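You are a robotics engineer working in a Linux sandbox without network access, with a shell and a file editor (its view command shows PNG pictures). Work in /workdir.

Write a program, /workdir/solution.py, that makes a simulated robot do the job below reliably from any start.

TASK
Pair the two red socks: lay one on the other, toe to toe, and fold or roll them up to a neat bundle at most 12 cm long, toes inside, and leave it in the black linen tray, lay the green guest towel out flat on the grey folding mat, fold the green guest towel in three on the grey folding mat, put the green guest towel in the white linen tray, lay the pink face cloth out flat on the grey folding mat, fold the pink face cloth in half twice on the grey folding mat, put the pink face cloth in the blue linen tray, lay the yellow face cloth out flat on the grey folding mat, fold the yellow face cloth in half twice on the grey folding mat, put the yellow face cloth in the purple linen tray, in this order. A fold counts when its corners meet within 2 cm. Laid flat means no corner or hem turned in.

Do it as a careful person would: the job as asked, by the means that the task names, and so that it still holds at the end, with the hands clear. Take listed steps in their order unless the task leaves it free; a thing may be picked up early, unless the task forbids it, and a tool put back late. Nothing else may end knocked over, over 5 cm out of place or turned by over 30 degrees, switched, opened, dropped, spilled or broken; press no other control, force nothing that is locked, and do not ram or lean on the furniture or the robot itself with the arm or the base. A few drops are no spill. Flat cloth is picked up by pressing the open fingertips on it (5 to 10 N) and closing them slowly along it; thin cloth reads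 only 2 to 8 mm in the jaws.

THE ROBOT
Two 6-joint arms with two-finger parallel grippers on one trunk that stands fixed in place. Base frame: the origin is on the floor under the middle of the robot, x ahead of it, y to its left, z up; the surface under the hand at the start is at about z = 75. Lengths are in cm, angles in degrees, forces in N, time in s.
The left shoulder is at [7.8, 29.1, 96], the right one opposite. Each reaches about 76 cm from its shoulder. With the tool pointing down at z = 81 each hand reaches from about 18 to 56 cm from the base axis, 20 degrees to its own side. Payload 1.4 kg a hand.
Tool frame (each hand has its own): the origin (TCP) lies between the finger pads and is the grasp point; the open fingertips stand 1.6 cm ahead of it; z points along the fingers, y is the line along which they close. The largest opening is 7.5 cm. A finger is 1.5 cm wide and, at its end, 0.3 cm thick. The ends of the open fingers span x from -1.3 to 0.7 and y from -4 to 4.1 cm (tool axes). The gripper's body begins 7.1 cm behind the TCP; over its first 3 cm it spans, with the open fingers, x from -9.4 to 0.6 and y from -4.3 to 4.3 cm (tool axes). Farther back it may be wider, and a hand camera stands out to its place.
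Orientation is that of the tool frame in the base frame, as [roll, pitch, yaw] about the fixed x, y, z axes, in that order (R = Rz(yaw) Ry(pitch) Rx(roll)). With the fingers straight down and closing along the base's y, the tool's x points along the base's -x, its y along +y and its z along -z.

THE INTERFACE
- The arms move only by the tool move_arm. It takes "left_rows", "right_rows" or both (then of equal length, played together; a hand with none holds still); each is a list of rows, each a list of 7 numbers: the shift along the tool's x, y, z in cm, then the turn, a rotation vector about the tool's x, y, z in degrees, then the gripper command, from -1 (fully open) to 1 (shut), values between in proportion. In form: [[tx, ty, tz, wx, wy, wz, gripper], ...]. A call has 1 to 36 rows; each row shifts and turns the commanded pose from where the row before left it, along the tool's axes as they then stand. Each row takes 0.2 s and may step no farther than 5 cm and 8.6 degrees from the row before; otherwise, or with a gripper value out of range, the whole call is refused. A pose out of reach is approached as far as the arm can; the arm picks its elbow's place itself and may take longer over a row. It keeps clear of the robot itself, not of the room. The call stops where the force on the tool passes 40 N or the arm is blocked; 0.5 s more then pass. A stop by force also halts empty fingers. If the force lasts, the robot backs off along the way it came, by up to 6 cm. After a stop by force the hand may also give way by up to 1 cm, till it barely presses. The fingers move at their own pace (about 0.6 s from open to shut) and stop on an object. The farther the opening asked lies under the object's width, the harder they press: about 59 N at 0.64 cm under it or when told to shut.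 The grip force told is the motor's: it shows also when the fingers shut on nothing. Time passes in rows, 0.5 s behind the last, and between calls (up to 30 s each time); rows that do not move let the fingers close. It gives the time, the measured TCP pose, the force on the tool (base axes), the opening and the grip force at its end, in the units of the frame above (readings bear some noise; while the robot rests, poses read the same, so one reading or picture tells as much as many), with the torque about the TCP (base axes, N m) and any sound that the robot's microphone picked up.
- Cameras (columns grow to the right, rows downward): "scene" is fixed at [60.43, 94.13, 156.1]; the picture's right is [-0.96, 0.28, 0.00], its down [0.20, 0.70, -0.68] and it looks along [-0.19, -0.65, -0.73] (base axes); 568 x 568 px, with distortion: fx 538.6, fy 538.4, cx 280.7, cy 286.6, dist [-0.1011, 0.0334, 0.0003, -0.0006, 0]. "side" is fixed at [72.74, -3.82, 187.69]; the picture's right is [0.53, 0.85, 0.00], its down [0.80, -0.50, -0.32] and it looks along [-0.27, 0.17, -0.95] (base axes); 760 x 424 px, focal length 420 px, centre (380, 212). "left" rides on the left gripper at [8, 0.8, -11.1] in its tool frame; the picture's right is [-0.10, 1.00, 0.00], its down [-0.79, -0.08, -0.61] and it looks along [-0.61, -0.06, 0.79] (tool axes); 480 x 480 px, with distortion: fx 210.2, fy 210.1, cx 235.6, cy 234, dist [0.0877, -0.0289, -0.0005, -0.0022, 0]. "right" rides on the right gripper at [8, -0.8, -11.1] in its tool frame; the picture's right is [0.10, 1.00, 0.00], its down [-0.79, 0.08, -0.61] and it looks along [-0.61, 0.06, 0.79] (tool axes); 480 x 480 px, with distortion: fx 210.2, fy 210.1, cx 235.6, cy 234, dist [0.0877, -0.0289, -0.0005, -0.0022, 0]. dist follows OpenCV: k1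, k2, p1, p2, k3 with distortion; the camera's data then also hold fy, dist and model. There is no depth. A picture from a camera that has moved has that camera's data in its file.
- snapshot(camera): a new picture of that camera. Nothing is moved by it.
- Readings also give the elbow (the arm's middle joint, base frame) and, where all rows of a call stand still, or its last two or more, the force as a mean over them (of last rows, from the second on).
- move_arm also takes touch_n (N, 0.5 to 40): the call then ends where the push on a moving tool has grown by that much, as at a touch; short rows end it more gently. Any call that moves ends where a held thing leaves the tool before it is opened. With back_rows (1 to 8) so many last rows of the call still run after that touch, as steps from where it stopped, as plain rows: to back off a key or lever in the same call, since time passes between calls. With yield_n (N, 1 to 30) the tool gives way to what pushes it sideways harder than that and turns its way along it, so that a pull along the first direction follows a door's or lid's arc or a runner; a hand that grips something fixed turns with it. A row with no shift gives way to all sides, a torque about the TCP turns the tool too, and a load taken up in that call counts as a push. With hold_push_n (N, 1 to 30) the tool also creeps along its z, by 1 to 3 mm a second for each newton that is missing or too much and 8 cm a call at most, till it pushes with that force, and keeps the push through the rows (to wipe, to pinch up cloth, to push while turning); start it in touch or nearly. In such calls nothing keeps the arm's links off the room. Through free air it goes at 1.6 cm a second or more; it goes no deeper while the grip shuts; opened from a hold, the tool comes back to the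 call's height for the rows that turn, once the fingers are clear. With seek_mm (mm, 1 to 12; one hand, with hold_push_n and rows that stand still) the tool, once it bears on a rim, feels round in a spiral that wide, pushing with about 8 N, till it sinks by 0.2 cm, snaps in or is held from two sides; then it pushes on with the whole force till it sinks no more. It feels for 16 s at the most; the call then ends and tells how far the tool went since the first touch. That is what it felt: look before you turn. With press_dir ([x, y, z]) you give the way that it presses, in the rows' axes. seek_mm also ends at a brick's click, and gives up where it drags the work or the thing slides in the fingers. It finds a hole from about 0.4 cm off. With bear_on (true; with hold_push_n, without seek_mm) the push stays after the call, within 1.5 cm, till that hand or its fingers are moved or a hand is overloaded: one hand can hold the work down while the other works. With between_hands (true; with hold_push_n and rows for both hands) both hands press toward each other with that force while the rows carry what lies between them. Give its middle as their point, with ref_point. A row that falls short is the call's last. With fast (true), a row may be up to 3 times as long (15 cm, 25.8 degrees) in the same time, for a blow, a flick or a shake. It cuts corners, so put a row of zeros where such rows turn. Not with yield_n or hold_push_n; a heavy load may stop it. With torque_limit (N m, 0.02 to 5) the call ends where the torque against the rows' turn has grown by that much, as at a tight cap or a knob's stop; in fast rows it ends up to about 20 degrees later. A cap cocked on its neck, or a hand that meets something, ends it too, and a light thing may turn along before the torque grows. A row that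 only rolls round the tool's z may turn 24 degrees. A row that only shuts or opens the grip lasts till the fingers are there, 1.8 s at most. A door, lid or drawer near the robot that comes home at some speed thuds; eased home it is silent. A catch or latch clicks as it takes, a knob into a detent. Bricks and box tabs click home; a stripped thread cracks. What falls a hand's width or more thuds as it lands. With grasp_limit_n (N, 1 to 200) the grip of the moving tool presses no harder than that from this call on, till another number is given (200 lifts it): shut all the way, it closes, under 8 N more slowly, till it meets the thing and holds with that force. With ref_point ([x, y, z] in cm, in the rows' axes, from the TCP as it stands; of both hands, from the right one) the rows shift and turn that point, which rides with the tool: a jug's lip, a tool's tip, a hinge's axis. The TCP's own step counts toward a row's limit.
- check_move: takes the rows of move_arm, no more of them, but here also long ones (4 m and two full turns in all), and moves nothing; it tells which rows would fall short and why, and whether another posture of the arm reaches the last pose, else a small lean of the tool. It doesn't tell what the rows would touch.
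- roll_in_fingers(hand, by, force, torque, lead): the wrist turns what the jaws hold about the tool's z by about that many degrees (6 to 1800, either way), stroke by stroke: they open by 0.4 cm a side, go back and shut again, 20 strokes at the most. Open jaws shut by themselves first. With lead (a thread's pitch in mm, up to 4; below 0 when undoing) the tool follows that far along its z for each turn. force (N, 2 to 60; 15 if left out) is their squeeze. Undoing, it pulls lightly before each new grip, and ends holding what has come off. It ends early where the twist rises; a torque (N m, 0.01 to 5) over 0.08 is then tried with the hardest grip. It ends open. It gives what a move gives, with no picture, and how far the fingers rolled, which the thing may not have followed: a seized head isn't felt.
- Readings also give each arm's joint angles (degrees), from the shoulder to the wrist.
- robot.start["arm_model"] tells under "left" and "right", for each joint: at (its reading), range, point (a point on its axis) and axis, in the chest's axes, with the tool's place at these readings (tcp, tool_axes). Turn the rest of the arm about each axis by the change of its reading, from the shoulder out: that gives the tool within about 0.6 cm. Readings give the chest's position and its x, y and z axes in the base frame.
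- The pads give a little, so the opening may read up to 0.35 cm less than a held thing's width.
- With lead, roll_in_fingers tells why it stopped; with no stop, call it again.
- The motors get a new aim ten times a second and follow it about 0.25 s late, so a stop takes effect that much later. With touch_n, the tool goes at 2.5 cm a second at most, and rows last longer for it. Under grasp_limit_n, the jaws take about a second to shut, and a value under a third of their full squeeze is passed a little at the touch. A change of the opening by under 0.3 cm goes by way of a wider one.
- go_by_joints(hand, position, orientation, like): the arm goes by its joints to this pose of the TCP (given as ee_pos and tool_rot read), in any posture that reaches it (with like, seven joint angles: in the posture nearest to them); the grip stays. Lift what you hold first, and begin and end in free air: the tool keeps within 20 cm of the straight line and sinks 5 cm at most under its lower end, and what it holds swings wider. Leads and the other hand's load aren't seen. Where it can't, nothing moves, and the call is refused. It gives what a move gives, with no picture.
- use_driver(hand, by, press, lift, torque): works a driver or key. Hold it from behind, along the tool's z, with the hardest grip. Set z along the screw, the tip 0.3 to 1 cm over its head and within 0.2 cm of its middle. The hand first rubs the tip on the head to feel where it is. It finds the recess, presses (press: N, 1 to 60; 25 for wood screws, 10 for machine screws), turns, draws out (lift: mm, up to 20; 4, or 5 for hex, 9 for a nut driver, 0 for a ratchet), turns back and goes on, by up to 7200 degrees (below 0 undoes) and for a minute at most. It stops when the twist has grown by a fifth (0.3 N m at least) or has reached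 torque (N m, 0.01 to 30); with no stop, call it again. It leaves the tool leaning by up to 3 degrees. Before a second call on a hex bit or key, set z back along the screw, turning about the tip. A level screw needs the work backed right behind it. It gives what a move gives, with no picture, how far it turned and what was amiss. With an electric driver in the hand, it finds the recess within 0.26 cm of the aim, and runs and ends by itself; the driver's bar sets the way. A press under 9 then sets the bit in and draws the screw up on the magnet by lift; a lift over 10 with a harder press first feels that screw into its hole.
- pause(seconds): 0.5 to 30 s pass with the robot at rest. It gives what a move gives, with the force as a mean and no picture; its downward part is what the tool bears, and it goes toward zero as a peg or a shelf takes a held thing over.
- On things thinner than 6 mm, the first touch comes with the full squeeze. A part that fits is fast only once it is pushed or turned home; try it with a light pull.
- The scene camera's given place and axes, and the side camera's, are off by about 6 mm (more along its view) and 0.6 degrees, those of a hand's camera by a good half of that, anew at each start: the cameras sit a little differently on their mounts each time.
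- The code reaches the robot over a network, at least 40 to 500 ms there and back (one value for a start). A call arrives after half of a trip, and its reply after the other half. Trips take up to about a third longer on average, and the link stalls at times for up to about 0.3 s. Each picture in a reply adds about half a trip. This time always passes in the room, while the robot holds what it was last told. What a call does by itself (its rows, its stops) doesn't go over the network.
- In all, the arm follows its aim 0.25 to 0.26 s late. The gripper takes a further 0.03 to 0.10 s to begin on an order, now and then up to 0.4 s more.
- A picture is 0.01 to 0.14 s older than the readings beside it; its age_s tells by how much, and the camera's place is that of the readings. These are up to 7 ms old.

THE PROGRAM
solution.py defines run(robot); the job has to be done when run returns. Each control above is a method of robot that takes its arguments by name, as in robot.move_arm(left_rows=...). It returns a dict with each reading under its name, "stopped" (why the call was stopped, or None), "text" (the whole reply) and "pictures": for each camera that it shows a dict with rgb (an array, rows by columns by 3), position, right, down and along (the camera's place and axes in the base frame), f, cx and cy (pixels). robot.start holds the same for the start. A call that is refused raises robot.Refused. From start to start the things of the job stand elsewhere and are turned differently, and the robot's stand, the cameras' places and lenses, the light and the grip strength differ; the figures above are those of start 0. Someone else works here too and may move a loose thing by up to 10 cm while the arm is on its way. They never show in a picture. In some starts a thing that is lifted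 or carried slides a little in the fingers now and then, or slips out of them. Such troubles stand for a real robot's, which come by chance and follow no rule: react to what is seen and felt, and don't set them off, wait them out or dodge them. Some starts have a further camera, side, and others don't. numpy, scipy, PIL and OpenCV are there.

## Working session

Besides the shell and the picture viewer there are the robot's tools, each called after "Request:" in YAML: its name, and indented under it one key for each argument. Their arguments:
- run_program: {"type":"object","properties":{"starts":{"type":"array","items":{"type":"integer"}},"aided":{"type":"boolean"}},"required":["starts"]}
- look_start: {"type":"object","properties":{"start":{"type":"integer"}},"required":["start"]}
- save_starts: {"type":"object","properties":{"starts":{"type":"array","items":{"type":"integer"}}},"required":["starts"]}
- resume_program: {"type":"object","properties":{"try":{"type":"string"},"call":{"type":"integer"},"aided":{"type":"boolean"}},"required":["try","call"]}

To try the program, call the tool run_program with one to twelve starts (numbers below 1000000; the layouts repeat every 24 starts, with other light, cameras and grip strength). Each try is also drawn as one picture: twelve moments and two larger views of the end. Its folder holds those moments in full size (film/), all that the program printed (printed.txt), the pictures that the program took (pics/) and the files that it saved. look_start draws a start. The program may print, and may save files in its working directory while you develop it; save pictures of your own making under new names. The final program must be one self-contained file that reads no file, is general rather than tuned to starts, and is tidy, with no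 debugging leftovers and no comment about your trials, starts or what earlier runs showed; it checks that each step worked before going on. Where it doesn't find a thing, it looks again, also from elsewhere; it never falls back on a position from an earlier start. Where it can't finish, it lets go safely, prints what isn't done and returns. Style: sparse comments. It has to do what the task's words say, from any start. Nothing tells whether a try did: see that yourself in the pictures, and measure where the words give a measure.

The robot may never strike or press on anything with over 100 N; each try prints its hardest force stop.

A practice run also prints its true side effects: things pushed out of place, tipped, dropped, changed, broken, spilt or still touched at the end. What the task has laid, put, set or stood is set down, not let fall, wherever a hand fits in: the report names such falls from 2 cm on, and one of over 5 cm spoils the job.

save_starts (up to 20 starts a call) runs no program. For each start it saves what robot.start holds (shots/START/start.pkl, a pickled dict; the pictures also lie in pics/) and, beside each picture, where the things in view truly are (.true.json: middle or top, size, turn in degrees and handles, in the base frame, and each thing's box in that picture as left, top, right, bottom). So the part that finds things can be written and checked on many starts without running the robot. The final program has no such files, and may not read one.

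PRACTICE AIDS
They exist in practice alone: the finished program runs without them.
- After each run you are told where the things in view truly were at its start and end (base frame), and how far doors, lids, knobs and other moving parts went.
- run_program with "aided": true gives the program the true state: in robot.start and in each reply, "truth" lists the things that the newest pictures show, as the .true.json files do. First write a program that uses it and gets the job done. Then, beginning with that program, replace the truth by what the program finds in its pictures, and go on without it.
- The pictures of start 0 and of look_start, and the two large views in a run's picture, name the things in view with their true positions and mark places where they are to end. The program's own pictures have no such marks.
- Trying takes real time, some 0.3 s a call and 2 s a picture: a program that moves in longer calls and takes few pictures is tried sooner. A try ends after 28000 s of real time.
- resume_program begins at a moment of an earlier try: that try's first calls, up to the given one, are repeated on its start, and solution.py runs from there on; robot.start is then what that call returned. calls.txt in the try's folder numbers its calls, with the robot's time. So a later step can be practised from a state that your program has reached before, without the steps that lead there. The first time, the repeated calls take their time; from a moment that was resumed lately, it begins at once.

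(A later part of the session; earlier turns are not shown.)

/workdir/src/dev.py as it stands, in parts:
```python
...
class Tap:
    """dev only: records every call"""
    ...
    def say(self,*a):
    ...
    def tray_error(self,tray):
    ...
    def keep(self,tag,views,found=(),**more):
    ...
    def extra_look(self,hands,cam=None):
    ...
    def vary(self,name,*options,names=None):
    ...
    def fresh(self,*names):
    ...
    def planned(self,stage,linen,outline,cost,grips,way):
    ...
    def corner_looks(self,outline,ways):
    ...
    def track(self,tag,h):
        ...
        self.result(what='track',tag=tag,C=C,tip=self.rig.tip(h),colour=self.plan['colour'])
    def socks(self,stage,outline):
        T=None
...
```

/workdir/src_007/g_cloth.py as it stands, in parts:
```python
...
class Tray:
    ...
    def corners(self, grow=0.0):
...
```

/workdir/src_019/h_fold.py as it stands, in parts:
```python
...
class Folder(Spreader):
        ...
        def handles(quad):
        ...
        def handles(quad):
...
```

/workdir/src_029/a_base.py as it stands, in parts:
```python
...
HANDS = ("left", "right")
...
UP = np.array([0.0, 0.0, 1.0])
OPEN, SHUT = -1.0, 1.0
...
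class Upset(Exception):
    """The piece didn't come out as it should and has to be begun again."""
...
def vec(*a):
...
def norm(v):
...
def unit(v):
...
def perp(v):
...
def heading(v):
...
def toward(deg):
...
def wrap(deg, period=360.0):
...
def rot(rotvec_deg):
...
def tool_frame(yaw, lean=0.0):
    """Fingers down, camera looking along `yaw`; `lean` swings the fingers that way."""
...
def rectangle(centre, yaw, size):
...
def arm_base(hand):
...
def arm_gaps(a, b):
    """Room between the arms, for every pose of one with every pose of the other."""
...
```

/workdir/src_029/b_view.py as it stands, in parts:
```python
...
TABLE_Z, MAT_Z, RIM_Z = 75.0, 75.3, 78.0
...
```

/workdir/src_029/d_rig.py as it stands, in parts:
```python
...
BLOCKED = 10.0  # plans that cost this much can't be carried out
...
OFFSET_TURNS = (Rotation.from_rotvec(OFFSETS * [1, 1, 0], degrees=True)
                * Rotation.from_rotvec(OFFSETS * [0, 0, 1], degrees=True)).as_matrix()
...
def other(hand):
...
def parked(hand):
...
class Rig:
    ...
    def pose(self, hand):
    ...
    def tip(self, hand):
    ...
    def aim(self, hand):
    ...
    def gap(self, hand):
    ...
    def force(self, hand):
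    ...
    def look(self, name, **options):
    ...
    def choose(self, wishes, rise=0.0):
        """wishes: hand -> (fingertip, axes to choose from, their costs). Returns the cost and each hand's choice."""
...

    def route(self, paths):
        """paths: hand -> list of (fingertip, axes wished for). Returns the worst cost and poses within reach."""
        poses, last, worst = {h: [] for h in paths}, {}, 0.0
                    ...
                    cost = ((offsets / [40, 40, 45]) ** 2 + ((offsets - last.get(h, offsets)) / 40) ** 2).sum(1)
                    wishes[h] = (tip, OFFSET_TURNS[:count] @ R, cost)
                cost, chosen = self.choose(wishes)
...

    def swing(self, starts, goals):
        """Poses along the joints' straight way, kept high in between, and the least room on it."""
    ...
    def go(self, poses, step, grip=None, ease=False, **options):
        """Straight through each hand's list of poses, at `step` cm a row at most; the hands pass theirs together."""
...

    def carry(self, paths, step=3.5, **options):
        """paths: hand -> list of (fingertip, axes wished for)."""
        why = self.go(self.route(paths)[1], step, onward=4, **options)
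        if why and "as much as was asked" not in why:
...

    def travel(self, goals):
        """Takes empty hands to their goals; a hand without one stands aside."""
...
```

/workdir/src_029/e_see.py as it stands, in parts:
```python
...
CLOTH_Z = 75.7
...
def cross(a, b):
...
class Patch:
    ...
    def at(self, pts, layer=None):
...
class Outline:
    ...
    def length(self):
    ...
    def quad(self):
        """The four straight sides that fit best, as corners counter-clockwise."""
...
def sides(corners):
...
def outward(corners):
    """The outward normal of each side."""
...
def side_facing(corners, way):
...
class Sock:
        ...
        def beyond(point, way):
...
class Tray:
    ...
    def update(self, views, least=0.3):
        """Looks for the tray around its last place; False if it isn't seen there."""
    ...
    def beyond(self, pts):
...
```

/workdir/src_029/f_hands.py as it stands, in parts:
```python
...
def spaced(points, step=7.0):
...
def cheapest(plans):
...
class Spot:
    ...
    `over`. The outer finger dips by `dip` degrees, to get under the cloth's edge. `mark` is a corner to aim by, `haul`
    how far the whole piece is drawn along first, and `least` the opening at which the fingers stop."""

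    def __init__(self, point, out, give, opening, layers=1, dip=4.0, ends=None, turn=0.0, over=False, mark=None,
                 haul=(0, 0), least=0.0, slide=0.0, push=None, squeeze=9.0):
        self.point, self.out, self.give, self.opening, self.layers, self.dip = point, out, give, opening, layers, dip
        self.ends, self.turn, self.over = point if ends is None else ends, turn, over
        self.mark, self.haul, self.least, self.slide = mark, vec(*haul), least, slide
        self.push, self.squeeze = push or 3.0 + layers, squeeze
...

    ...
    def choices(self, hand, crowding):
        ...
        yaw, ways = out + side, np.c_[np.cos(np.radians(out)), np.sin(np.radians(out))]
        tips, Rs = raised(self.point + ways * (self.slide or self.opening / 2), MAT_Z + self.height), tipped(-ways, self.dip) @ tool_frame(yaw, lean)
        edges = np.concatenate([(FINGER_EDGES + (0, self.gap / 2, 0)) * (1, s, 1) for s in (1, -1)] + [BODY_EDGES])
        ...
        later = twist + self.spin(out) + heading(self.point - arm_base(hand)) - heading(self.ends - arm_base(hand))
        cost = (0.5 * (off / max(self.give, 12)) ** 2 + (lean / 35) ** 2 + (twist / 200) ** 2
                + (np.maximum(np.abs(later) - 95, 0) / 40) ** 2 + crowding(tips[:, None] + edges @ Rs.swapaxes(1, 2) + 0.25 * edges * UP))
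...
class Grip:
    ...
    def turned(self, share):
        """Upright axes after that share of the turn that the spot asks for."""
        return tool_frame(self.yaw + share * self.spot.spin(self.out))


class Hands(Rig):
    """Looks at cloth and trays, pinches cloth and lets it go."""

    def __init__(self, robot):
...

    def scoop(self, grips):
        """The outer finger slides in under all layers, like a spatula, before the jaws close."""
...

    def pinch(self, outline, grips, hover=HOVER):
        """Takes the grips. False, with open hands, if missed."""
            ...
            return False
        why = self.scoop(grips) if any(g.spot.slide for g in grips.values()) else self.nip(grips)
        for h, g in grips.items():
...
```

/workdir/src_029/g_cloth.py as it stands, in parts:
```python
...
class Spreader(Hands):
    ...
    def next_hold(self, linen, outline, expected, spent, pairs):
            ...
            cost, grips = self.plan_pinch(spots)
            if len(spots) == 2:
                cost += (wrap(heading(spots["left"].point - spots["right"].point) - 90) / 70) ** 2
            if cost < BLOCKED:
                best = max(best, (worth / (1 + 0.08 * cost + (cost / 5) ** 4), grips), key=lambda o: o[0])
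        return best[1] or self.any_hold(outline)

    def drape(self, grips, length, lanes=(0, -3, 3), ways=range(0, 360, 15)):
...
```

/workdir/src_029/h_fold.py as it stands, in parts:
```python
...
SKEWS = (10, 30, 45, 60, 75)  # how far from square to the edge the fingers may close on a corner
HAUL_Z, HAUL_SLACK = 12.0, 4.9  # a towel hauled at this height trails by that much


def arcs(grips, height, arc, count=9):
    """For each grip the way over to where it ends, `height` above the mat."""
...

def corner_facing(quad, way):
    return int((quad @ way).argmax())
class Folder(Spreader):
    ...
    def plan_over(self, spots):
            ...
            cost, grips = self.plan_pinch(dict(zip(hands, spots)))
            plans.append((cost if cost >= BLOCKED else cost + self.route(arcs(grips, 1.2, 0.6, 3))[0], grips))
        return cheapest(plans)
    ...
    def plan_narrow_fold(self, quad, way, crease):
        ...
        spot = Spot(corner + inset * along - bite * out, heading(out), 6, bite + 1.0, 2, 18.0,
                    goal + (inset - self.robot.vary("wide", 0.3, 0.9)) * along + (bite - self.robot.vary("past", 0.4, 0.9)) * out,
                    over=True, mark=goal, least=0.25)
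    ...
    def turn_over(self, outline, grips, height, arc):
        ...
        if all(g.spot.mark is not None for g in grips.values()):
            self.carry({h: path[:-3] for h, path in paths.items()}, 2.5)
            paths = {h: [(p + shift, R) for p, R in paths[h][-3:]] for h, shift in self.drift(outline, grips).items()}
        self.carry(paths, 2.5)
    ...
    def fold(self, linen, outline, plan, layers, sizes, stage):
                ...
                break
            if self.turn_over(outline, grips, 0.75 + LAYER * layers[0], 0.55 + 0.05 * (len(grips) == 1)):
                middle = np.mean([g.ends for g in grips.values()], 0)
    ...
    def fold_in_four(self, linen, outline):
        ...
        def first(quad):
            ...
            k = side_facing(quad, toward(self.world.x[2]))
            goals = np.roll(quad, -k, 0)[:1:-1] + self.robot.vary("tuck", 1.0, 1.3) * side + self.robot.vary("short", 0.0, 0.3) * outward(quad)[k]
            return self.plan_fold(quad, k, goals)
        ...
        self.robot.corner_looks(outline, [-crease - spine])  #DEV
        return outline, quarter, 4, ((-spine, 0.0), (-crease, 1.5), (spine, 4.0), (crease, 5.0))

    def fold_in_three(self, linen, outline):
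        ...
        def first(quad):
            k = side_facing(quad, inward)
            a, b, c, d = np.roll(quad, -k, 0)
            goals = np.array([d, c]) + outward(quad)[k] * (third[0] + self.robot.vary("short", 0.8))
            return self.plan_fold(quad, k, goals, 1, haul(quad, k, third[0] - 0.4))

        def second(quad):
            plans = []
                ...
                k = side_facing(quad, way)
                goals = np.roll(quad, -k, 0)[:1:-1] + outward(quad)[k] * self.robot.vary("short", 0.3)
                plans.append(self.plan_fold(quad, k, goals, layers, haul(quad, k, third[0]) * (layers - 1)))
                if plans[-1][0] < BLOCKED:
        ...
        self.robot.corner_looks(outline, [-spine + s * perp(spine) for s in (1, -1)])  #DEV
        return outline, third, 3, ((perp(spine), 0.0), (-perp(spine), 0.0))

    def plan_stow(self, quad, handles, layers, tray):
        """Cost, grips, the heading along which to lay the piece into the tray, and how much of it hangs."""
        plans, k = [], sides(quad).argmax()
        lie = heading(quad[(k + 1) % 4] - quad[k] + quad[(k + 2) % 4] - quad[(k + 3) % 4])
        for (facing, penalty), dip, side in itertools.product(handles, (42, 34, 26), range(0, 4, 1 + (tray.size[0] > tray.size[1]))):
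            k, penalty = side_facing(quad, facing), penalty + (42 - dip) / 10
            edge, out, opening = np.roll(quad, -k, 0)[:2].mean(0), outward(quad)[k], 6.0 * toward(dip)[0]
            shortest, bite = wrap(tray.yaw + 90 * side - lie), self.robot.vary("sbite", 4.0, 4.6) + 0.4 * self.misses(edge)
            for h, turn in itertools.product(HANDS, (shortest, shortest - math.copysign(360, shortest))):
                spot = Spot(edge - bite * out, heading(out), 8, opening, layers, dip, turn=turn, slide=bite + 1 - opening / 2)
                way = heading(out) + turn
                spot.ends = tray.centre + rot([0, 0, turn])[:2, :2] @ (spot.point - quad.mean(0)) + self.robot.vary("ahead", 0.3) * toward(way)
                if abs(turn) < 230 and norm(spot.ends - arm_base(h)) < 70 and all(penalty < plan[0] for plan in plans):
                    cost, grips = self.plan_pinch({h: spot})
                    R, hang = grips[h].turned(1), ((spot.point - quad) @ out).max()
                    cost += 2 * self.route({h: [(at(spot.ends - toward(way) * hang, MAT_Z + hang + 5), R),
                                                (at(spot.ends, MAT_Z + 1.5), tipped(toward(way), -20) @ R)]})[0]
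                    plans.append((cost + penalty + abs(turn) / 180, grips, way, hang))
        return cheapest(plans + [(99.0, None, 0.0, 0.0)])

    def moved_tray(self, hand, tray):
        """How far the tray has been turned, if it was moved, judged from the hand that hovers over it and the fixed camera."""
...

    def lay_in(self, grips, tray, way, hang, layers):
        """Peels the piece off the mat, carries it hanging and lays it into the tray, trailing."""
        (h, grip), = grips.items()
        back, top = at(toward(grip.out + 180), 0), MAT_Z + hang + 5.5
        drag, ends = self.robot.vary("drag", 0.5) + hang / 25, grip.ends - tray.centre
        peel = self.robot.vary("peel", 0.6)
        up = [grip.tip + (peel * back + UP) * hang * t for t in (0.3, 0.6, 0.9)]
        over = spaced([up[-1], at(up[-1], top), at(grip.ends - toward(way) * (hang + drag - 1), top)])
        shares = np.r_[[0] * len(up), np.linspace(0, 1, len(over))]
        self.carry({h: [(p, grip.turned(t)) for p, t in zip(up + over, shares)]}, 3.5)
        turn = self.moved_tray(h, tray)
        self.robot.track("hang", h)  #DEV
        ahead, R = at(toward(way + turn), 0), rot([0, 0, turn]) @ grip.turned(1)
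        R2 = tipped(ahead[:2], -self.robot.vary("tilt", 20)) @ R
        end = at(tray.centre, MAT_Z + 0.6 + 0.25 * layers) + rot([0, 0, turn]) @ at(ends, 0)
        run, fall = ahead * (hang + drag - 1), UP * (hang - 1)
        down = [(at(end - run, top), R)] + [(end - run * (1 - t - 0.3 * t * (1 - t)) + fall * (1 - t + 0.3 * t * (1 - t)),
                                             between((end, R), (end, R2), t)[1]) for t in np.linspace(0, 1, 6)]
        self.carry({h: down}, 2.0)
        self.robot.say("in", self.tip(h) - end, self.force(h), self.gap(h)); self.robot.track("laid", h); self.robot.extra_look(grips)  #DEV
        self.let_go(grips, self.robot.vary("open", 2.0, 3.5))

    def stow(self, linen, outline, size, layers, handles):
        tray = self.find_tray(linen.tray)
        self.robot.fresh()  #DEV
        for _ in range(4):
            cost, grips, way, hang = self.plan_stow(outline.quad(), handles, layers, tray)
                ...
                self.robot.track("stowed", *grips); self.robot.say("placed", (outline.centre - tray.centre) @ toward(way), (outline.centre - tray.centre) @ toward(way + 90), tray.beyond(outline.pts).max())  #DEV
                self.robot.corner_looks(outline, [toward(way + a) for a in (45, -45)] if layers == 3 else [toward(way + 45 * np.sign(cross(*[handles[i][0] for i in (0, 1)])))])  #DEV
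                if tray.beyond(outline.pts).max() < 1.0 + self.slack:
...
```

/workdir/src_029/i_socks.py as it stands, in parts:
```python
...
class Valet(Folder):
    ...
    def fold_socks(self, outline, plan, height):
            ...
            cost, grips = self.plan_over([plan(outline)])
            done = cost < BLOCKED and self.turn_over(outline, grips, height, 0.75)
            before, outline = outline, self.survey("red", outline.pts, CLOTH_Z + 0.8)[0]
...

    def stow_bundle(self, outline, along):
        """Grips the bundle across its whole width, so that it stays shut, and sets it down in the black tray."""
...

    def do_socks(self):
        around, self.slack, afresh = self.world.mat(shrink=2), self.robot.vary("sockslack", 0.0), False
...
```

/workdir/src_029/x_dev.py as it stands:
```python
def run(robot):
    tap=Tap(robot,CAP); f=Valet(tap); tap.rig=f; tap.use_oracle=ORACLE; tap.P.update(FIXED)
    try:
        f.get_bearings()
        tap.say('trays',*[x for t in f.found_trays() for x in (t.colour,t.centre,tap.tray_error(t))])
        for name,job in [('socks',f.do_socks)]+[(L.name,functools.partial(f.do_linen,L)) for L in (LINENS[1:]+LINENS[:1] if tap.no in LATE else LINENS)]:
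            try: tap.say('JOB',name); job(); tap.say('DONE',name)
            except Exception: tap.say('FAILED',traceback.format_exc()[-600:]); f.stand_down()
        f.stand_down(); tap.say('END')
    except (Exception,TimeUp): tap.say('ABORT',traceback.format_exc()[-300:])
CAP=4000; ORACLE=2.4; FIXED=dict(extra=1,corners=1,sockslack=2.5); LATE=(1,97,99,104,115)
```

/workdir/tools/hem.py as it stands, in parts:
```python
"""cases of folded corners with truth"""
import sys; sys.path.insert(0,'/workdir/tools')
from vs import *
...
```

```bash
cd /workdir; cat tools/ed.py; cat > /tmp/e1.py <<'P'
import sys; sys.path.insert(0,'/workdir/tools')
from ed import *
# arms
cut('d_rig.py','    def travel(self, goals):',None,'') if False else None
s=open('/workdir/src/d_rig.py').read()
s=s[:s.index('    def travel(self, goals):')]+'''    def plan_travel(self, goals):
        """The least room on the best way to the goals, and its legs; the hands move together or in turn."""
        here, aside = {h: self.aim(h) for h in HANDS}, {h: parked(h) for h in HANDS}
        goals = {**aside, **goals}
        plans = [[goals]] + [[{h: goals[h]}, goals] for h in HANDS] + [[{h: aside[h]}, goals] for h in HANDS]
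        best = (-1e9, None)
        for plan in plans + [[aside, goals]] + [[{h: aside[h]}, aside, {h: goals[h]}, goals] for h in HANDS]:
            state, legs = dict(here), []
            for leg in plan:
                leg = {h: g for h, g in leg.items() if norm(g[0] - state[h][0]) + norm(g[1] - state[h][1]) > 0.05
                       and not (g is aside[h] and norm(g[0] - state[h][0]) < 3)}
                if leg:
                    legs.append(self.swing(state, leg))
                    state.update(leg)
            room = min((leg[1] for leg in legs), default=0.0)
            if room > best[0]:
                best = (room, [leg[0] for leg in legs])
            if room >= 0:
                break
        return best

    def part_arms(self):
        """Steps each hand away from the other arm. False if they are well apart already."""
        steps = np.array(list(itertools.product((0, -6, 6), (0, -6, 6), (0, 6))))
        for turn, h in enumerate(HANDS * 2):
            (p, R), (q, S) = self.aim(h), self.aim(other(h))
            room, pts = self.room(h, p + steps, np.array([R] * len(steps)))
            gaps = arm_gaps(pts, self.room(other(h), q[None], S[None])[1])[:, 0]
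            if gaps[0] > 10:
                return turn > 0
            self.robot.say("part", h, gaps[0])  #DEV
            self.go({h: [(p + steps[(gaps + 5 * np.minimum(room, 0)).argmax()], R)]}, 3.0)
        return True

    def travel(self, goals):
        """Takes empty hands to their goals; a hand without one stands aside. Returns why they didn't get there, or None."""
        for attempt in range(4):
            room, legs = self.plan_travel(goals)
            if room < -0.5 and attempt < 2 and self.part_arms():
                continue
            why = next(filter(None, (self.go(poses, 4.4, OPEN, ease=True, onward=3) for poses in legs)), None)
            if not (why and "other arm" in why and self.part_arms()):
                break
        return why
'''
open('/workdir/src/d_rig.py','w').write(s)

sub('g_cloth.py','''            if len(spots) == 2:
                cost += (wrap(heading(spots["left"].point - spots["right"].point) - 90) / 70) ** 2
''','''            if len(spots) == 2:
                a, b = (spots[h].point for h in HANDS)
                lane = min(norm(p - q) if (p - q) @ (q - base) > 0 else abs(cross(unit(q - base), p - q))
                           for p, q, base in ((a, b, arm_base("right")), (b, a, arm_base("left"))))
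                cost += (wrap(heading(a - b) - 90) / 70) ** 2 + BLOCKED * (lane < 8.3)
''')

sub('f_hands.py','''haul=(0, 0), least=0.0, slide=0.0, push=None, squeeze=9.0):''','''haul=(0, 0), least=0.0, lean=(0, 35), push=None, squeeze=9.0):''',
'''self.mark, self.haul, self.least, self.slide = mark, vec(*haul), least, slide''','''self.mark, self.haul, self.least, self.lean = mark, vec(*haul), least, lean''',
'''(self.slide or self.opening / 2)''','''self.opening / 2''',
'''(lean / 35) ** 2 + (twist''','''((lean - self.lean[0]) / self.lean[1]) ** 2 + (twist''',
'''how far the whole piece is drawn along first, and `least` the opening at which the fingers stop."""''','''how far the whole piece is drawn along first, `least` the opening at which the fingers stop, and `lean` the
    hand's best lean with its leeway."""''',
'''        return tool_frame(self.yaw + share * self.spot.spin(self.out))
''','''        return tool_frame(self.yaw + share * self.spot.spin(self.out))

    def spun(self, share):
        """The same for a hand that keeps its lean and dip."""
        return rot(UP * share * self.spot.spin(self.out)) @ self.axes
''',
'''self.scoop(grips) if any(g.spot.slide for g in grips.values()) else self.nip(grips)''','''self.nip(grips)''')
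s=open('/workdir/src/f_hands.py').read()
s=s[:s.index('    def scoop(')]+s[s.index('    def pinch('):]
open('/workdir/src/f_hands.py','w').write(s)

s=open('/workdir/src/h_fold.py').read()
s=s[:s.index('def arcs(')]+'''def arcs(grips, height, arc):
    """For each grip the way over to where it ends, `height` above the mat: steeply up, then down a long slope."""
    paths = {}
    for h, g in grips.items():
        start = g.tip + at(g.spot.haul, 0)
        way = at(g.ends, MAT_Z + height) - start
        shares = np.r_[0.05, 0.17, np.linspace(0.36, max(1 - 1.5 / norm(way), 0.6), 4), 1]
        paths[h] = [(start + way * t + UP * arc * norm(way) * rise, g.turned(math.acos(1 - 2 * t) / math.pi))
                    for t, rise in zip(shares, (0.4, 0.8, 1, 2 / 3, 1 / 3, 0, 0))]
        if norm(g.spot.haul):
            lifts = [(g.tip + UP * 7 + at(unit(way) * 2.5, 0), 0), (start + UP * HAUL_Z + at(unit(way) * HAUL_SLACK, 0), 0),
                     (start + UP * 7.5 + at(unit(way) * 3.2, 0), 0.15)]
            paths[h][:2] = [(p, g.turned(t)) for p, t in lifts]
    return paths


'''+s[s.index('def corner_facing('):]
s=s[:s.index('    def plan_stow(')]+'''    def plan_stow(self, quad, handles, layers, tray):
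        """Cost, grips, the heading along which to lay the piece into the tray, and how much of it hangs."""
        plans, k = [], sides(quad).argmax()
        lie = heading(quad[(k + 1) % 4] - quad[k] + quad[(k + 2) % 4] - quad[(k + 3) % 4])
        for (facing, penalty), side in itertools.product(handles, range(0, 4, 1 + (tray.size[0] > tray.size[1]))):
            k = side_facing(quad, facing)
            edge, out = np.roll(quad, -k, 0)[:2].mean(0), outward(quad)[k]
            shortest, bite = wrap(tray.yaw + 90 * side - lie), self.robot.vary("sbite", 3.8, 4.8) + 0.4 * self.misses(edge)
            for h, turn in itertools.product(HANDS, (shortest, shortest - math.copysign(360, shortest))):
                spot = Spot(edge - bite * out, heading(out), 8, bite + 1.0, layers, self.robot.vary("sdip", 13.0, 20.0), turn=turn, lean=(0, 15), least=0.25)
                way = heading(out) + turn
                spot.ends = tray.centre + rot([0, 0, turn])[:2, :2] @ (spot.point - quad.mean(0)) + self.robot.vary("ahead", 0.3) * toward(way)
                if abs(turn) < 230 and norm(spot.ends - arm_base(h)) < 70 and all(penalty < plan[0] for plan in plans):
                    cost, grips = self.plan_pinch({h: spot})
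                    R, hang = grips[h].spun(1), ((spot.point - quad) @ out).max()
                    stops = (at(spot.ends - toward(way) * hang, MAT_Z + hang + 2), at(spot.ends, MAT_Z + 1.5))
                    cost += sum(min(5 * c, c + 5) for p in stops for c in self.route({h: [(p, R)]})[:1])
                    plans.append((cost + penalty + abs(turn) / 180, grips, way, hang))
        return cheapest(plans + [(99.0, None, 0.0, 0.0)])

'''+s[s.index('    def moved_tray('):]
s=s[:s.index('    def lay_in(')]+'''    def lay_in(self, grips, tray, way, hang, layers):
        """Peels the piece off the mat, carries it hanging and lays it into the tray, trailing."""
        (h, grip), = grips.items()
        back, top = at(toward(grip.out + 180), 0), MAT_Z + hang + 5.5
        run, ends, high = hang + self.robot.vary("run", 4.0, 5.5), grip.ends - tray.centre, min(top + 4, max(top, 100))
        up = [grip.tip + (0.7 * back + UP) * hang * t for t in (0.3, 0.6, 0.9)]
        over = spaced([up[-1], at(up[-1], high), at(grip.ends - toward(way) * run, high)])
        shares = np.r_[[0] * len(up), np.linspace(0, 1, len(over))]
        if self.robot.P.get("peek"):  #DEV
            self.carry({h: [(p, grip.axes) for p in up[:2]]}, 3.5); self.robot.peek(h, grip); up, shares = up[2:], shares[2:]  #DEV
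        self.carry({h: [(p, grip.spun(t)) for p, t in zip(up + over, shares)]}, 3.5)
        turn = self.moved_tray(h, tray)
        self.robot.track("hang", h)  #DEV
        end = at(tray.centre, MAT_Z + 0.6 + 0.25 * layers) + rot(UP * turn) @ at(ends, 0)
        start = at(end[:2] - toward(way + turn) * run, top)
        self.carry({h: [(p, rot(UP * turn) @ grip.spun(1)) for p in np.linspace(start, end, 6)]}, 2.0)
        self.robot.say("in", self.tip(h) - end, self.force(h), self.gap(h)); self.robot.track("laid", h); self.robot.extra_look(grips)  #DEV
        self.let_go(grips, self.robot.vary("open", 2.0, 3.5))

'''+s[s.index('    def stow('):]
open('/workdir/src/h_fold.py','w').write(s)
sub('h_fold.py','self.route(arcs(grips, 1.2, 0.6, 3))[0]','self.route({h: path[2::2] for h, path in arcs(grips, 1.2, 0.3).items()})[0]',
'path[:-3] for','path[:-2] for','paths[h][-3:]','paths[h][-2:]',
'0.55 + 0.05 * (len(grips) == 1)','self.robot.vary("arc", 0.25, 0.32)',
'self.robot.vary("short", 0.0, 0.3)','self.robot.vary("short", 0.0, 0.4)',
'self.robot.vary("wide", 0.3, 0.9)','self.robot.vary("wide", 0.6, 1.1)',
'self.robot.vary("past", 0.4, 0.9)','self.robot.vary("past", 0.7, 1.2)',
'self.robot.vary("short", 0.8))','self.robot.vary("short", 1.3, 1.9))',
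'''                goals = np.roll(quad, -k, 0)[:1:-1] + outward(quad)[k] * self.robot.vary("short", 0.3)
''','''                a, b, c, d = np.roll(quad, -k, 0)
                # the longer the first flap, the farther out the second crease, so that it doesn't catch the flap's end
                short = np.clip(3 * (TOWEL_FLAP - (whole[0] - vec(norm(a - d), norm(b - c)))), -1.1, 0) * (layers == 1)
                goals = np.array([d, c]) + outward(quad)[k] * (self.robot.vary("short", 0.0, 0.4) - short[:, None])
''',
'HAUL_Z, HAUL_SLACK =','TOWEL_FLAP = 12.3  # by how much the first fold should shorten the towel\nHAUL_Z, HAUL_SLACK =',
'return outline, third, 3, ((perp(spine), 0.0), (-perp(spine), 0.0))','return outline, third, 3, ((-toward(self.world.x[2]), 0.0), (toward(self.world.x[2]), 4.0))',
'return outline, quarter, 4, ((-spine, 0.0), (-crease, 1.5), (spine, 4.0), (crease, 5.0))','return outline, quarter, 4, ((-spine, 0.0), (crease, 4.0), (-crease, 4.0))',
'''        tray = self.find_tray(linen.tray)
        self.robot.fresh()  #DEV
''','''        outline, handles = self.robot.rehearse(linen, outline, size, layers, handles)  #DEV
        tray = self.find_tray(linen.tray)
        self.robot.fresh()  #DEV
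''',
'''[toward(way + 45 * np.sign(cross(*[handles[i][0] for i in (0, 1)])))])''','''[self.robot.open_corner(outline)])''')

s=open('/workdir/src/i_socks.py').read()
s=s[:s.index('    def stow_bundle(')]+'''    def plan_bundle(self, outline, along, tray):
        """Cost and grips across the bundle's whole width, by a hand that leans as it has to at the tray."""
        plans, leans = [], vec(0, 7, 14, 21, 27, 32, 37)
        for h in HANDS:
            way = tray.centre - arm_base(h)
            ends = tray.centre - unit(way) * np.clip(norm(way) - 63, 0, 2.0)
            cost, chosen = self.choose({h: (np.array([at(ends, MAT_Z + 1.2)] * len(leans)), tool_frame(heading(way), leans), leans / 20)})
            spot = Spot(outline.centre - perp(along) * 3.75, heading(perp(along)), 12, 7.5, 1.3, 0.0, ends,
                        lean=(leans[chosen[h]], 7), push=self.robot.vary("bpush", 2.0, 4.0), squeeze=self.robot.vary("squeeze", 3.0, 5.0))
            own, grips = self.plan_pinch({h: spot})
            spot.turn = wrap(heading(way) - heading(outline.centre - arm_base(h))) - wrap(grips[h].yaw - heading(outline.centre - arm_base(h))) + grips[h].out - spot.out
            plans.append((own + cost / 2, grips))
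        return cheapest(plans)

    def stow_bundle(self, outline, along):
        """Carries the bundle level and shut, and sets it down in the black tray."""
        tray = self.find_tray("black")
        for _ in range(3):
            cost, grips = self.plan_bundle(outline, along, tray)
            self.robot.say("bundle", cost, *[x for h, g in grips.items() for x in (h, g.yaw, g.spot.lean[0], math.degrees(math.acos(-g.axes[2, 2])), g.spot.turn)])  #DEV
            if self.pinch(outline, grips, hover=6):
                break
            outline = self.survey("red", outline.pts, CLOTH_Z + 1.0)[0]
            if outline.length() > 11.8 + self.slack:
                raise Upset("the bundle has come open")
        else:
            raise Upset("can't get hold of the bundle")
        (h, grip), = grips.items()
        ends, over = grip.ends - tray.centre, spaced([grip.tip, grip.tip + UP * 10, at(grip.ends, MAT_Z + 11)])
        self.carry({h: [(p, grip.spun(t)) for p, t in zip(over, np.linspace(0, 1, len(over)))]})
        self.moved_tray(h, tray)
        self.robot.socks("held", outline)  #DEV
        self.carry({h: [(at(tray.centre + ends, MAT_Z + z), grip.spun(1)) for z in (11, 6, self.robot.vary("down", 0.6, 1.1))]}, 2.5)
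        self.robot.say("in", self.tip(h), self.force(h), self.gap(h), math.degrees(math.acos(-self.pose(h)[1][2, 2]))); self.robot.extra_look(grips); self.robot.socks("laid", outline)  #DEV
        self.let_go(grips, 7.5, rise=7.0)
        outline = self.survey("red", tray.corners(), CLOTH_Z + 1.2)[0]
        self.robot.extra_look((), "scene"); self.robot.socks("stowed", outline)  #DEV
        if outline.length() > 14.5 + self.slack or tray.beyond(outline.pts).max() > 1.5 + self.slack:
            raise Upset("the bundle isn't neatly in its tray")

'''+s[s.index('    def do_socks('):]
open('/workdir/src/i_socks.py','w').write(s)
sub('i_socks.py','self.turn_over(outline, grips, height, 0.75)','self.turn_over(outline, grips, height, 0.38)')
P
python3 /tmp/e1.py; sed -n 1,60p tools/fake.py
```

```text
def sub(f,*pairs):
    s=open('/workdir/src/'+f).read()
    for a,b in zip(pairs[::2],pairs[1::2]):
        assert s.count(a)==1,(f,a,s.count(a)); s=s.replace(a,b)
    open('/workdir/src/'+f,'w').write(s)
def cut(f,a,b,new):
    s=open('/workdir/src/'+f).read(); i=s.index(a); j=s.index(b,i) if b else len(s); open('/workdir/src/'+f,'w').write(s[:i]+new+s[j:])
"""dry run of solution.py against a kinematic stand-in with paper-like cloth, to catch crashes"""
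import sys,os,json,pickle,time,numpy as np,cv2
from scipy.spatial.transform import Rotation
s=int(sys.argv[1]); G={}
os.system(f'rm -rf /tmp/dry_start{s}'); os.makedirs(f'/tmp/dry_start{s}',exist_ok=True); os.chdir(f'/tmp/dry_start{s}')
exec(open('/workdir/solution.py').read(),G)
H=G['HANDS']; unit=G['unit']; toward=G['toward']
def rgb(t,g=130): t=G['TINTS'][t] if isinstance(t,str) else t; return [min(255,(g+4)*np.exp(t[0])-4),g,min(255,(g+4)*np.exp(t[1])-4)]
def fill(poly):
    lo=poly.min(0)-1; m=np.zeros((400,400),np.uint8); cv2.fillPoly(m,[np.round((poly-lo)/0.15).astype(np.int32)],1)
    return np.argwhere(m)[:,::-1]*0.15+lo
class Fake:
    class Refused(Exception): pass
    def __init__(self):
        self.start=d=pickle.load(open(f'/workdir/shots/{s}/start.pkl','rb'))
        self.T=T=json.load(open(f'/workdir/shots/{s}/pics/000_scene.true.json'))['things']
        self.P={h:(np.array(d[h+'_ee_pos']),Rotation.from_euler('xyz',d[h+'_tool_rot'],degrees=True).as_matrix()) for h in H}; self.t=0; self.d=dict(d)
        self.C=[]; self.hold={}; self.rays={}
        for t in T:
            if 'own_corners' not in t: continue
            oc=np.array(t['own_corners'])[:,:2]; c=np.array(t['corners'])[:,:2]
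            if 'sock' in t['name']:
                n=np.array(t['neck'][:2]); toe=oc[0]; f=unit(oc[1]-oc[0]); w=np.array([f[1],-f[0]])
                poly=np.array([toe+w*2,toe+f*3+w*4,oc[1],oc[2],oc[3],n,toe+f*2-w*1.5])
            else: poly=cv2.convexHull(oc.astype(np.float32))[:,0].astype(float)
            self.C.append(dict(t=t,pts=np.r_[oc,fill(poly)],col=t['name'].split()[0]))
        self.mat=[t for t in T if 'mat' in t['name']][0]
        for n in d['pictures']: d['pictures'][n]=self.render(n)
        d['truth']=self.truth()
    def truth(self):
        for c in self.C: c['t']['own_corners']=np.c_[c['pts'][:4],[75.6]*4].tolist()
        return json.loads(json.dumps(self.T))
    def tip(self,h): p,R=self.P[h]; return (p+1.6*R[:,2])
    def move_arm(self,**kw):
        r=dict(self.d); r['text']='time_s'; r['pictures']={}; r['stopped']=None; rel={}
        for h in H:
            for row in kw.get(h+'_rows',[]):
                p,R=self.P[h]; k=3 if kw.get('fast') else 1
                assert np.linalg.norm(row[:3])<=5*k and np.linalg.norm(row[3:6])<=8.6*k and -1<=row[6]<=1
                p=p+R@row[:3]; R=R@G['rot'](row[3:6]); self.P[h]=p,R; tp=self.tip(h)
                if row[6]>0.85 and h not in self.hold and tp[2]<77:
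                    d=[np.linalg.norm(c['pts']-tp[:2],axis=1).min() for c in self.C]; ks=[k for k in range(len(d)) if d[k]<1.5]
                    if ks: self.hold[h]=(ks,tp,G['heading'](R[:2,1]))
                if row[6]<0.85 and h in self.hold: rel[h]=self.hold.pop(h)+(tp,G['heading'](R[:2,1]))
                r[h+'_finger_gap']=max(0.5*(h in self.hold),(1-row[6])*3.75); r[h+'_gripper_force']=9.0*(row[6]>0.85)
                q=G['inverse'](h,p,R); sl=np.minimum(q-G['LIMITS'][:,0],G['LIMITS'][:,1]-q).min()
                if sl<-4: print('slack',h,sl.round(),p.round(0),self.t)
            p,R=self.P[h]; r[h+'_ee_pos']=p; r[h+'_tool_rot']=Rotation.from_matrix(R).as_euler('xyz',degrees=True)
        if rel: self.release(list(rel.values()))
        self.t+=0.8+0.2*max(len(v) for k,v in kw.items() if k.endswith('_rows') and isinstance(v,list)); r['time_s']=self.t; self.d=r; r['truth']=self.truth()
        return r
    def release(self,rel):
        a=np.mean([x[1][:2] for x in rel],0); b=np.mean([x[3][:2] for x in rel],0)
        f=sys._getframe(); names={}
        while f: names[f.f_code.co_name]=f.f_locals; f=f.f_back
        for k in rel[0][0]:
            c=self.C[k]; P=c['pts']
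            if 'pinch' in names: continue
            if 'turn_over' in names and any(np.linalg.norm(g.spot.haul) for g in names['turn_over']['grips'].values()):
                gs=list(names['turn_over']['grips'].values()); a=np.mean([g.spot.point for g in gs],0)+gs[0].spot.haul; P=P+gs[0].spot.haul; u=unit(b-a); t=(P-(a+b)/2)@u; c['pts']=P-2*np.minimum(t,0)[:,None]*u
```

```bash
cd /workdir; cat > /tmp/e2.py <<'P'
import sys; sys.path.insert(0,'/workdir/tools')
from ed import *
sub('h_fold.py','''                short = np.clip(3 * (TOWEL_FLAP - (whole[0] - vec(norm(a - d), norm(b - c)))), -1.1, 0) * (layers == 1)
''','''                short = np.clip(3 * (whole[0] - vec(norm(a - d), norm(b - c)) - TOWEL_FLAP), 0, 1.1) * (layers == 1)
''','0.0, 0.4) - short[:, None])','0.0, 0.4) + short[:, None])')
cut('i_socks.py','            spot = Spot(outline.centre - perp(along) * 3.75','        return cheapest(plans)\n\n    def stow_bundle','''            spot = Spot(outline.centre - perp(along) * 3.75, heading(perp(along)), 12, 7.5, 1.3, 0.0,
                        lean=(leans[chosen[h]], 7), push=self.robot.vary("bpush", 2.0, 4.0), squeeze=self.robot.vary("squeeze", 3.0, 5.0))
            own, grips = self.plan_pinch({h: spot})
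            grips[h].ends, bearing = ends, heading(outline.centre - arm_base(h))
            spot.turn = heading(way) - bearing - wrap(grips[h].yaw - bearing) + grips[h].out - spot.out
            plans.append((own + cost / 2, grips))
''')
sub('dev.py','''    def socks(self,stage,outline):''','''    def peek(self,h,grip):
        self.keep('peek',[self.rig.look(h,own=False)],point=grip.spot.point,out=grip.out,opening=grip.spot.opening,tip=self.rig.tip(h),colour=self.plan['colour']); self.track('peek',h)
    def open_corner(self,outline):
        C=self.own(outline.patch.colour); return unit(C[:,:2].mean(0)-outline.centre) if C is not None else vec(1,0)
    def rehearse(self,linen,outline,size,layers,handles):
        f=self.rig
        def pick():
            self.fresh()
            return handles if layers==3 or self.rng.random()<0.7 else ((handles[1][0],0.0),)+handles[2:]
        for _ in range(self.P.get('rehearse',0)):
            q=outline.quad(); k=sides(q).argmax(); t=Tray('x',(16,16) if layers==4 else (30,17)); t.centre=q.mean(0); t.yaw=heading(q[(k+1)%4]-q[k])
            hs=pick()[:1]; cost,grips,way,hang=f.plan_stow(q,hs,layers,t); self.V['side']=(0,int(hs[0][0] is not handles[0][0]))
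            self.planned('rehearse',linen,outline,cost,grips,toward(way))
            if cost>=BLOCKED: break
            if f.pinch(outline,grips):
                f.stacked=[]; self.track('shut',*grips); f.moved_tray=lambda *a:0.0
                try: f.lay_in(grips,t,way,hang,layers)
                finally: del f.moved_tray
                outline=f.inspect(linen,outline.pts,size,layers,'mat_quarter' if layers==4 else 'mat_third')
                if layers==4: self.corner_looks(outline,[self.open_corner(outline)])
            else: outline=f.inspect(linen,outline.pts,size,layers,'again')
        return outline,pick()
    def socks(self,stage,outline):''')
open('/workdir/src/x_dev.py','w').write('''def run(robot):
    tap=Tap(robot,CAP); f=Valet(tap); tap.rig=f; tap.use_oracle=ORACLE; tap.P.update(FIXED)
    try:
        f.get_bearings()
        tap.say('trays',*[x for t in f.found_trays() for x in (t.colour,t.centre,tap.tray_error(t))])
        for name,job in [('socks',f.do_socks)]+[(L.name,functools.partial(f.do_linen,L)) for L in (LINENS[:1]*ROUNDS if tap.no in TOWEL else LINENS[1:]*ROUNDS)]:
            try: tap.say('JOB',name); job(); tap.say('DONE',name)
            except Exception: tap.say('FAILED',traceback.format_exc()[-600:]); f.stand_down()
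        f.stand_down(); tap.say('END')
    except (Exception,TimeUp): tap.say('ABORT',traceback.format_exc()[-300:])
CAP=3900; ORACLE=3.0; FIXED=dict(extra=1,corners=1,sockslack=2.5,peek=1,rehearse=2); TOWEL=(122,125,128,130); ROUNDS=5
''')
P
python3 /tmp/e2.py; ./mk.sh; export OMP_NUM_THREADS=1
cat > tools/feas5.py <<'P'
exec(open('/workdir/tools/feas4.py').read().split("if __name__")[0])
class O: pass
for no in (17,2,3,21,4,8,1,13,0,12,5,19):
    f,T=setup(no); b=f.berth(20.5,24.5); q=rectangle(b[:2]+(10.5,0),0,(24.5,24.5)); x0=q[:,0].min()
    qq=rectangle(vec(x0+6.2,b[1]+6.1),0,(13,13)); out=[]
    for t in ('blue','purple'):
      for hd in (vec(0,1),vec(1,0)):
        c,g,way,hang=f.plan_stow(qq,[(hd,0.0)],4,f.trays[t])
        out+=['%s %.1f'%(t[0],c)]+([(hh[0],lean(x),round(x.spot.turn)) for hh,x in g.items()] if g else [])
    b=f.berth(35.3,25.2); tq=rectangle(vec(b[0]+10.6,np.clip(0,f.world.x[1]-8,f.world.x[1]+8)),0,(25.2,14))
    for hd in (vec(-1,0),vec(1,0)):
        c,g,way,hang=f.plan_stow(tq,[(hd,0.0)],3,f.trays['white']); out+=['W %.1f'%c]+([(hh[0],lean(x),round(x.spot.turn)) for hh,x in g.items()] if g else [])
    o=O(); o.centre=f.on_mat(-4,4)
    c,g=f.plan_bundle(o,toward(70),f.trays['black']); out+=['S %.1f'%c]+[(hh[0],x.spot.lean[0],lean(x),round(x.yaw),round(x.spot.turn)) for hh,x in g.items()]
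    print(no,f.world.x[1],*out)
P
python3 tools/feas5.py 2>&1 | sed 's/np.float64//g'
```

```text
17 -27.8 b 1.1 ('l', 15, 0) b 1.8 ('r', 13, -90) p 0.3 ('l', 15, -1) p 7.8 ('l', 43, -1) W 3.0 ('r', 13, 180) W 0.8 ('r', 15, 0) S 8.5 ('l', (37.0), 37, -110, 87)
2 -17.8 b 0.3 ('l', 13, 0) b 4.9 ('l', 25, 0) p 0.1 ('l', 13, 3) p 2.2 ('l', 25, 3) W 3.2 ('l', 13, 0) W 2.5 ('r', 19, 0) S 1.0 ('l', (37.0), 37, -110, 92)
3 -17.8 b 0.3 ('l', 13, 0) b 4.9 ('l', 25, 0) p 0.1 ('l', 13, 0) p 2.2 ('l', 25, 0) W 3.2 ('l', 13, 0) W 2.5 ('r', 19, 0) S 0.7 ('l', (27.0), 27, -110, 98)
21 -17.8 b 0.3 ('l', 13, 1) b 6.8 ('l', 25, 91) p 0.1 ('l', 13, 3) p 2.6 ('l', 25, 3) W 3.2 ('l', 13, 0) W 2.3 ('r', 19, 0) S 0.9 ('l', (32.0), 32, -110, 90)
4 -7.8 b 0.1 ('l', 13, 0) b 0.8 ('l', 15, 90) p 0.1 ('l', 13, -1) p 0.4 ('l', 15, -1) W 3.2 ('l', 13, 0) W 4.9 ('l', 30, 0) S 1.0 ('l', (37.0), 37, -110, 106)
8 -7.8 b 0.1 ('l', 13, 0) b 0.8 ('l', 15, 90) p 0.1 ('l', 13, 0) p 0.3 ('l', 15, 0) W 3.2 ('l', 13, 0) W 4.9 ('l', 30, 0) S 0.9 ('l', (32.0), 32, -110, 107)
1 2.2 b 0.1 ('l', 13, 3) b 0.6 ('l', 13, 93) p 0.0 ('l', 13, 0) p 0.6 ('l', 13, 90) W 4.1 ('l', 13, 2) W 7.7 ('l', 30, 2) S 1.0 ('l', (37.0), 37, -110, 112)
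13 2.2 b 0.0 ('l', 13, 1) b 0.6 ('l', 13, 91) p 0.0 ('l', 13, -1) p 0.6 ('l', 13, 89) W 3.2 ('l', 13, 0) W 7.1 ('l', 30, 180) S 0.8 ('l', (27.0), 27, -110, 114)
0 7.2 b 0.1 ('l', 13, -4) b 0.5 ('l', 13, 86) p 0.5 ('l', 13, 90) p 1.1 ('l', 13, 180) W 2.6 ('l', 13, 180) W 7.0 ('l', 30, 180) S 1.1 ('l', (37.0), 37, -110, 119)
12 12.2 b 0.0 ('l', 13, 0) b 0.6 ('l', 13, 0) p 0.7 ('l', 13, 90) p 1.3 ('l', 13, 180) W 2.5 ('l', 13, 180) W 2.0 ('l', 15, 0) S 1.3 ('l', (37.0), 37, -110, 134)
5 17.2 b 0.0 ('l', 13, -3) b 0.4 ('l', 13, -3) p 1.5 ('l', 13, 90) p 1.8 ('l', 13, -90) W 2.0 ('l', 13, 180) W 1.6 ('l', 15, 0) S 1.0 ('l', (32.0), 32, -110, 126)
19 17.2 b 0.2 ('l', 13, -1) b 0.3 ('l', 13, -1) p 1.5 ('l', 13, 89) p 1.8 ('l', 13, -91) W 2.0 ('l', 13, 179) W 1.6 ('l', 15, -1) S 1.3 ('l', (37.0), 37, -110, 136)
```

```bash
cd /workdir; cat > /tmp/e3.py <<'P'
import sys; sys.path.insert(0,'/workdir/tools')
from ed import *
sub('d_rig.py','''    def route(self, paths):
        """paths: hand -> list of (fingertip, axes wished for). Returns the worst cost and poses within reach."""''','''    def route(self, paths, square=False):
        """paths: hand -> list of (fingertip, axes wished for). Returns the worst cost and poses within reach.
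        With `square` the hand rather not turns in a way that would make flat cloth hang askew."""''',
'''                    wishes[h] = (tip, OFFSET_TURNS''','''                    cost += square * ((offsets[:, :2] @ R[:2, 1]) ** 2 + offsets[:, 2] ** 2) / 12 ** 2
                    wishes[h] = (tip, OFFSET_TURNS''',
'''    def carry(self, paths, step=3.5, **options):''','''    def carry(self, paths, step=3.5, square=False, **options):''','self.go(self.route(paths)[1], step, onward=4, **options)','self.go(self.route(paths, square)[1], step, onward=4, **options)')
sub('h_fold.py','''cost += sum(min(5 * c, c + 5) for p in stops for c in self.route({h: [(p, R)]})[:1])''','''cost += sum(self.route({h: [(p, R)]}, True)[0] for p in stops)''',
'for p in np.linspace(start, end, 6)]}, 2.0)','for p in np.linspace(start, end, 6)]}, 2.0, True)',
'''zip(up + over, shares)]}, 3.5)''','''zip(up + over, shares)]}, 3.5, True)''')
P
python3 /tmp/e3.py; ./mk.sh; export OMP_NUM_THREADS=1; python3 tools/feas5.py 2>&1 | sed 's/np.float64//g' | sed 's/ S .*//' 
cat > /tmp/arm100.py <<'P'
exec(open('/workdir/tools/feas4.py').read().split("if __name__")[0])
f,T=setup(4)
E=lambda a:Rotation.from_euler('xyz',a,degrees=True).as_matrix()
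def go(poses,*a,**k):
    for h,p in poses.items(): f.command[h]=p[-1]; print('  go',h,p[-1][0].round(0))
f.go=go
for r in ((vec(41,-20.3,81.5),E([176,8.8,-98.6])),(vec(36.4,-20.1,95.4),E([179,8.5,-100.9]))):
    f.command={'left':(vec(24.4,-19.5,82.2),E([-175,23.3,112.4])),'right':r}
    print(f.plan_travel({})[0], arm_gaps(*[f.room(h,*[a[None] for a in f.aim(h)])[1] for h in HANDS])); f.travel({})
P
python3 /tmp/arm100.py
```

```text
17 -27.8 b 0.9 ('l', 15, 0) b 1.2 ('r', 13, -90) p 0.3 ('l', 15, -1) p 3.5 ('r', 13, -91) W 1.5 ('r', 13, 0) W 0.6 ('r', 15, 0)
2 -17.8 b 0.3 ('l', 13, 0) b 2.7 ('l', 25, 0) p 0.1 ('l', 13, 3) p 2.2 ('l', 25, 3) W 1.1 ('l', 13, 0) W 2.0 ('r', 19, 0)
3 -17.8 b 0.3 ('l', 13, 0) b 2.7 ('l', 25, 0) p 0.1 ('l', 13, 0) p 2.2 ('l', 25, 0) W 1.1 ('l', 13, 0) W 2.0 ('r', 19, 0)
21 -17.8 b 0.5 ('l', 13, 1) b 4.2 ('l', 25, 1) p 0.1 ('l', 13, 3) p 2.6 ('l', 25, 3) W 1.1 ('l', 13, 0) W 1.9 ('r', 19, 0)
4 -7.8 b 0.1 ('l', 13, 0) b 0.8 ('l', 15, 90) p 0.1 ('l', 13, -1) p 0.4 ('l', 15, -1) W 1.1 ('l', 13, 0) W 3.9 ('l', 30, 0)
8 -7.8 b 0.1 ('l', 13, 0) b 0.8 ('l', 15, 90) p 0.1 ('l', 13, 0) p 0.3 ('l', 15, 0) W 1.1 ('l', 13, 0) W 3.9 ('l', 30, 0)
1 2.2 b 0.1 ('l', 13, 3) b 0.6 ('l', 13, 93) p 0.0 ('l', 13, 0) p 0.6 ('l', 13, 90) W 1.3 ('l', 13, 2) W 5.3 ('l', 30, 182)
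13 2.2 b 0.0 ('l', 13, 1) b 0.6 ('l', 13, 91) p 0.0 ('l', 13, -1) p 0.6 ('l', 13, 89) W 1.1 ('l', 13, 0) W 5.1 ('l', 30, 180)
0 7.2 b 0.1 ('l', 13, -4) b 0.5 ('l', 13, 86) p 0.2 ('l', 13, 0) p 0.8 ('l', 13, 90) W 1.4 ('l', 13, 0) W 5.1 ('l', 30, 180)
12 12.2 b 0.0 ('l', 13, 0) b 0.6 ('l', 13, 0) p 0.5 ('l', 13, 0) p 1.1 ('l', 13, 0) W 1.8 ('l', 13, 180) W 1.4 ('l', 15, 0)
5 17.2 b 0.0 ('l', 13, -3) b 0.4 ('l', 13, -3) p 0.9 ('l', 13, 90) p 1.2 ('l', 13, -90) W 1.7 ('l', 13, 180) W 1.0 ('l', 15, 0)
19 17.2 b 0.1 ('l', 13, -1) b 0.3 ('l', 13, -1) p 0.9 ('l', 13, 89) p 1.2 ('l', 13, -91) W 1.7 ('l', 13, 179) W 1.1 ('l', 15, -1)
2.79670650561991 [[2.82784784]]
  go right [ 19. -48.  97.]
  go left [19. 48. 97.]
0.7843204824503616 [[0.25490872]]
  go right [ 19. -48.  97.]
  go left [19. 48. 97.]
```

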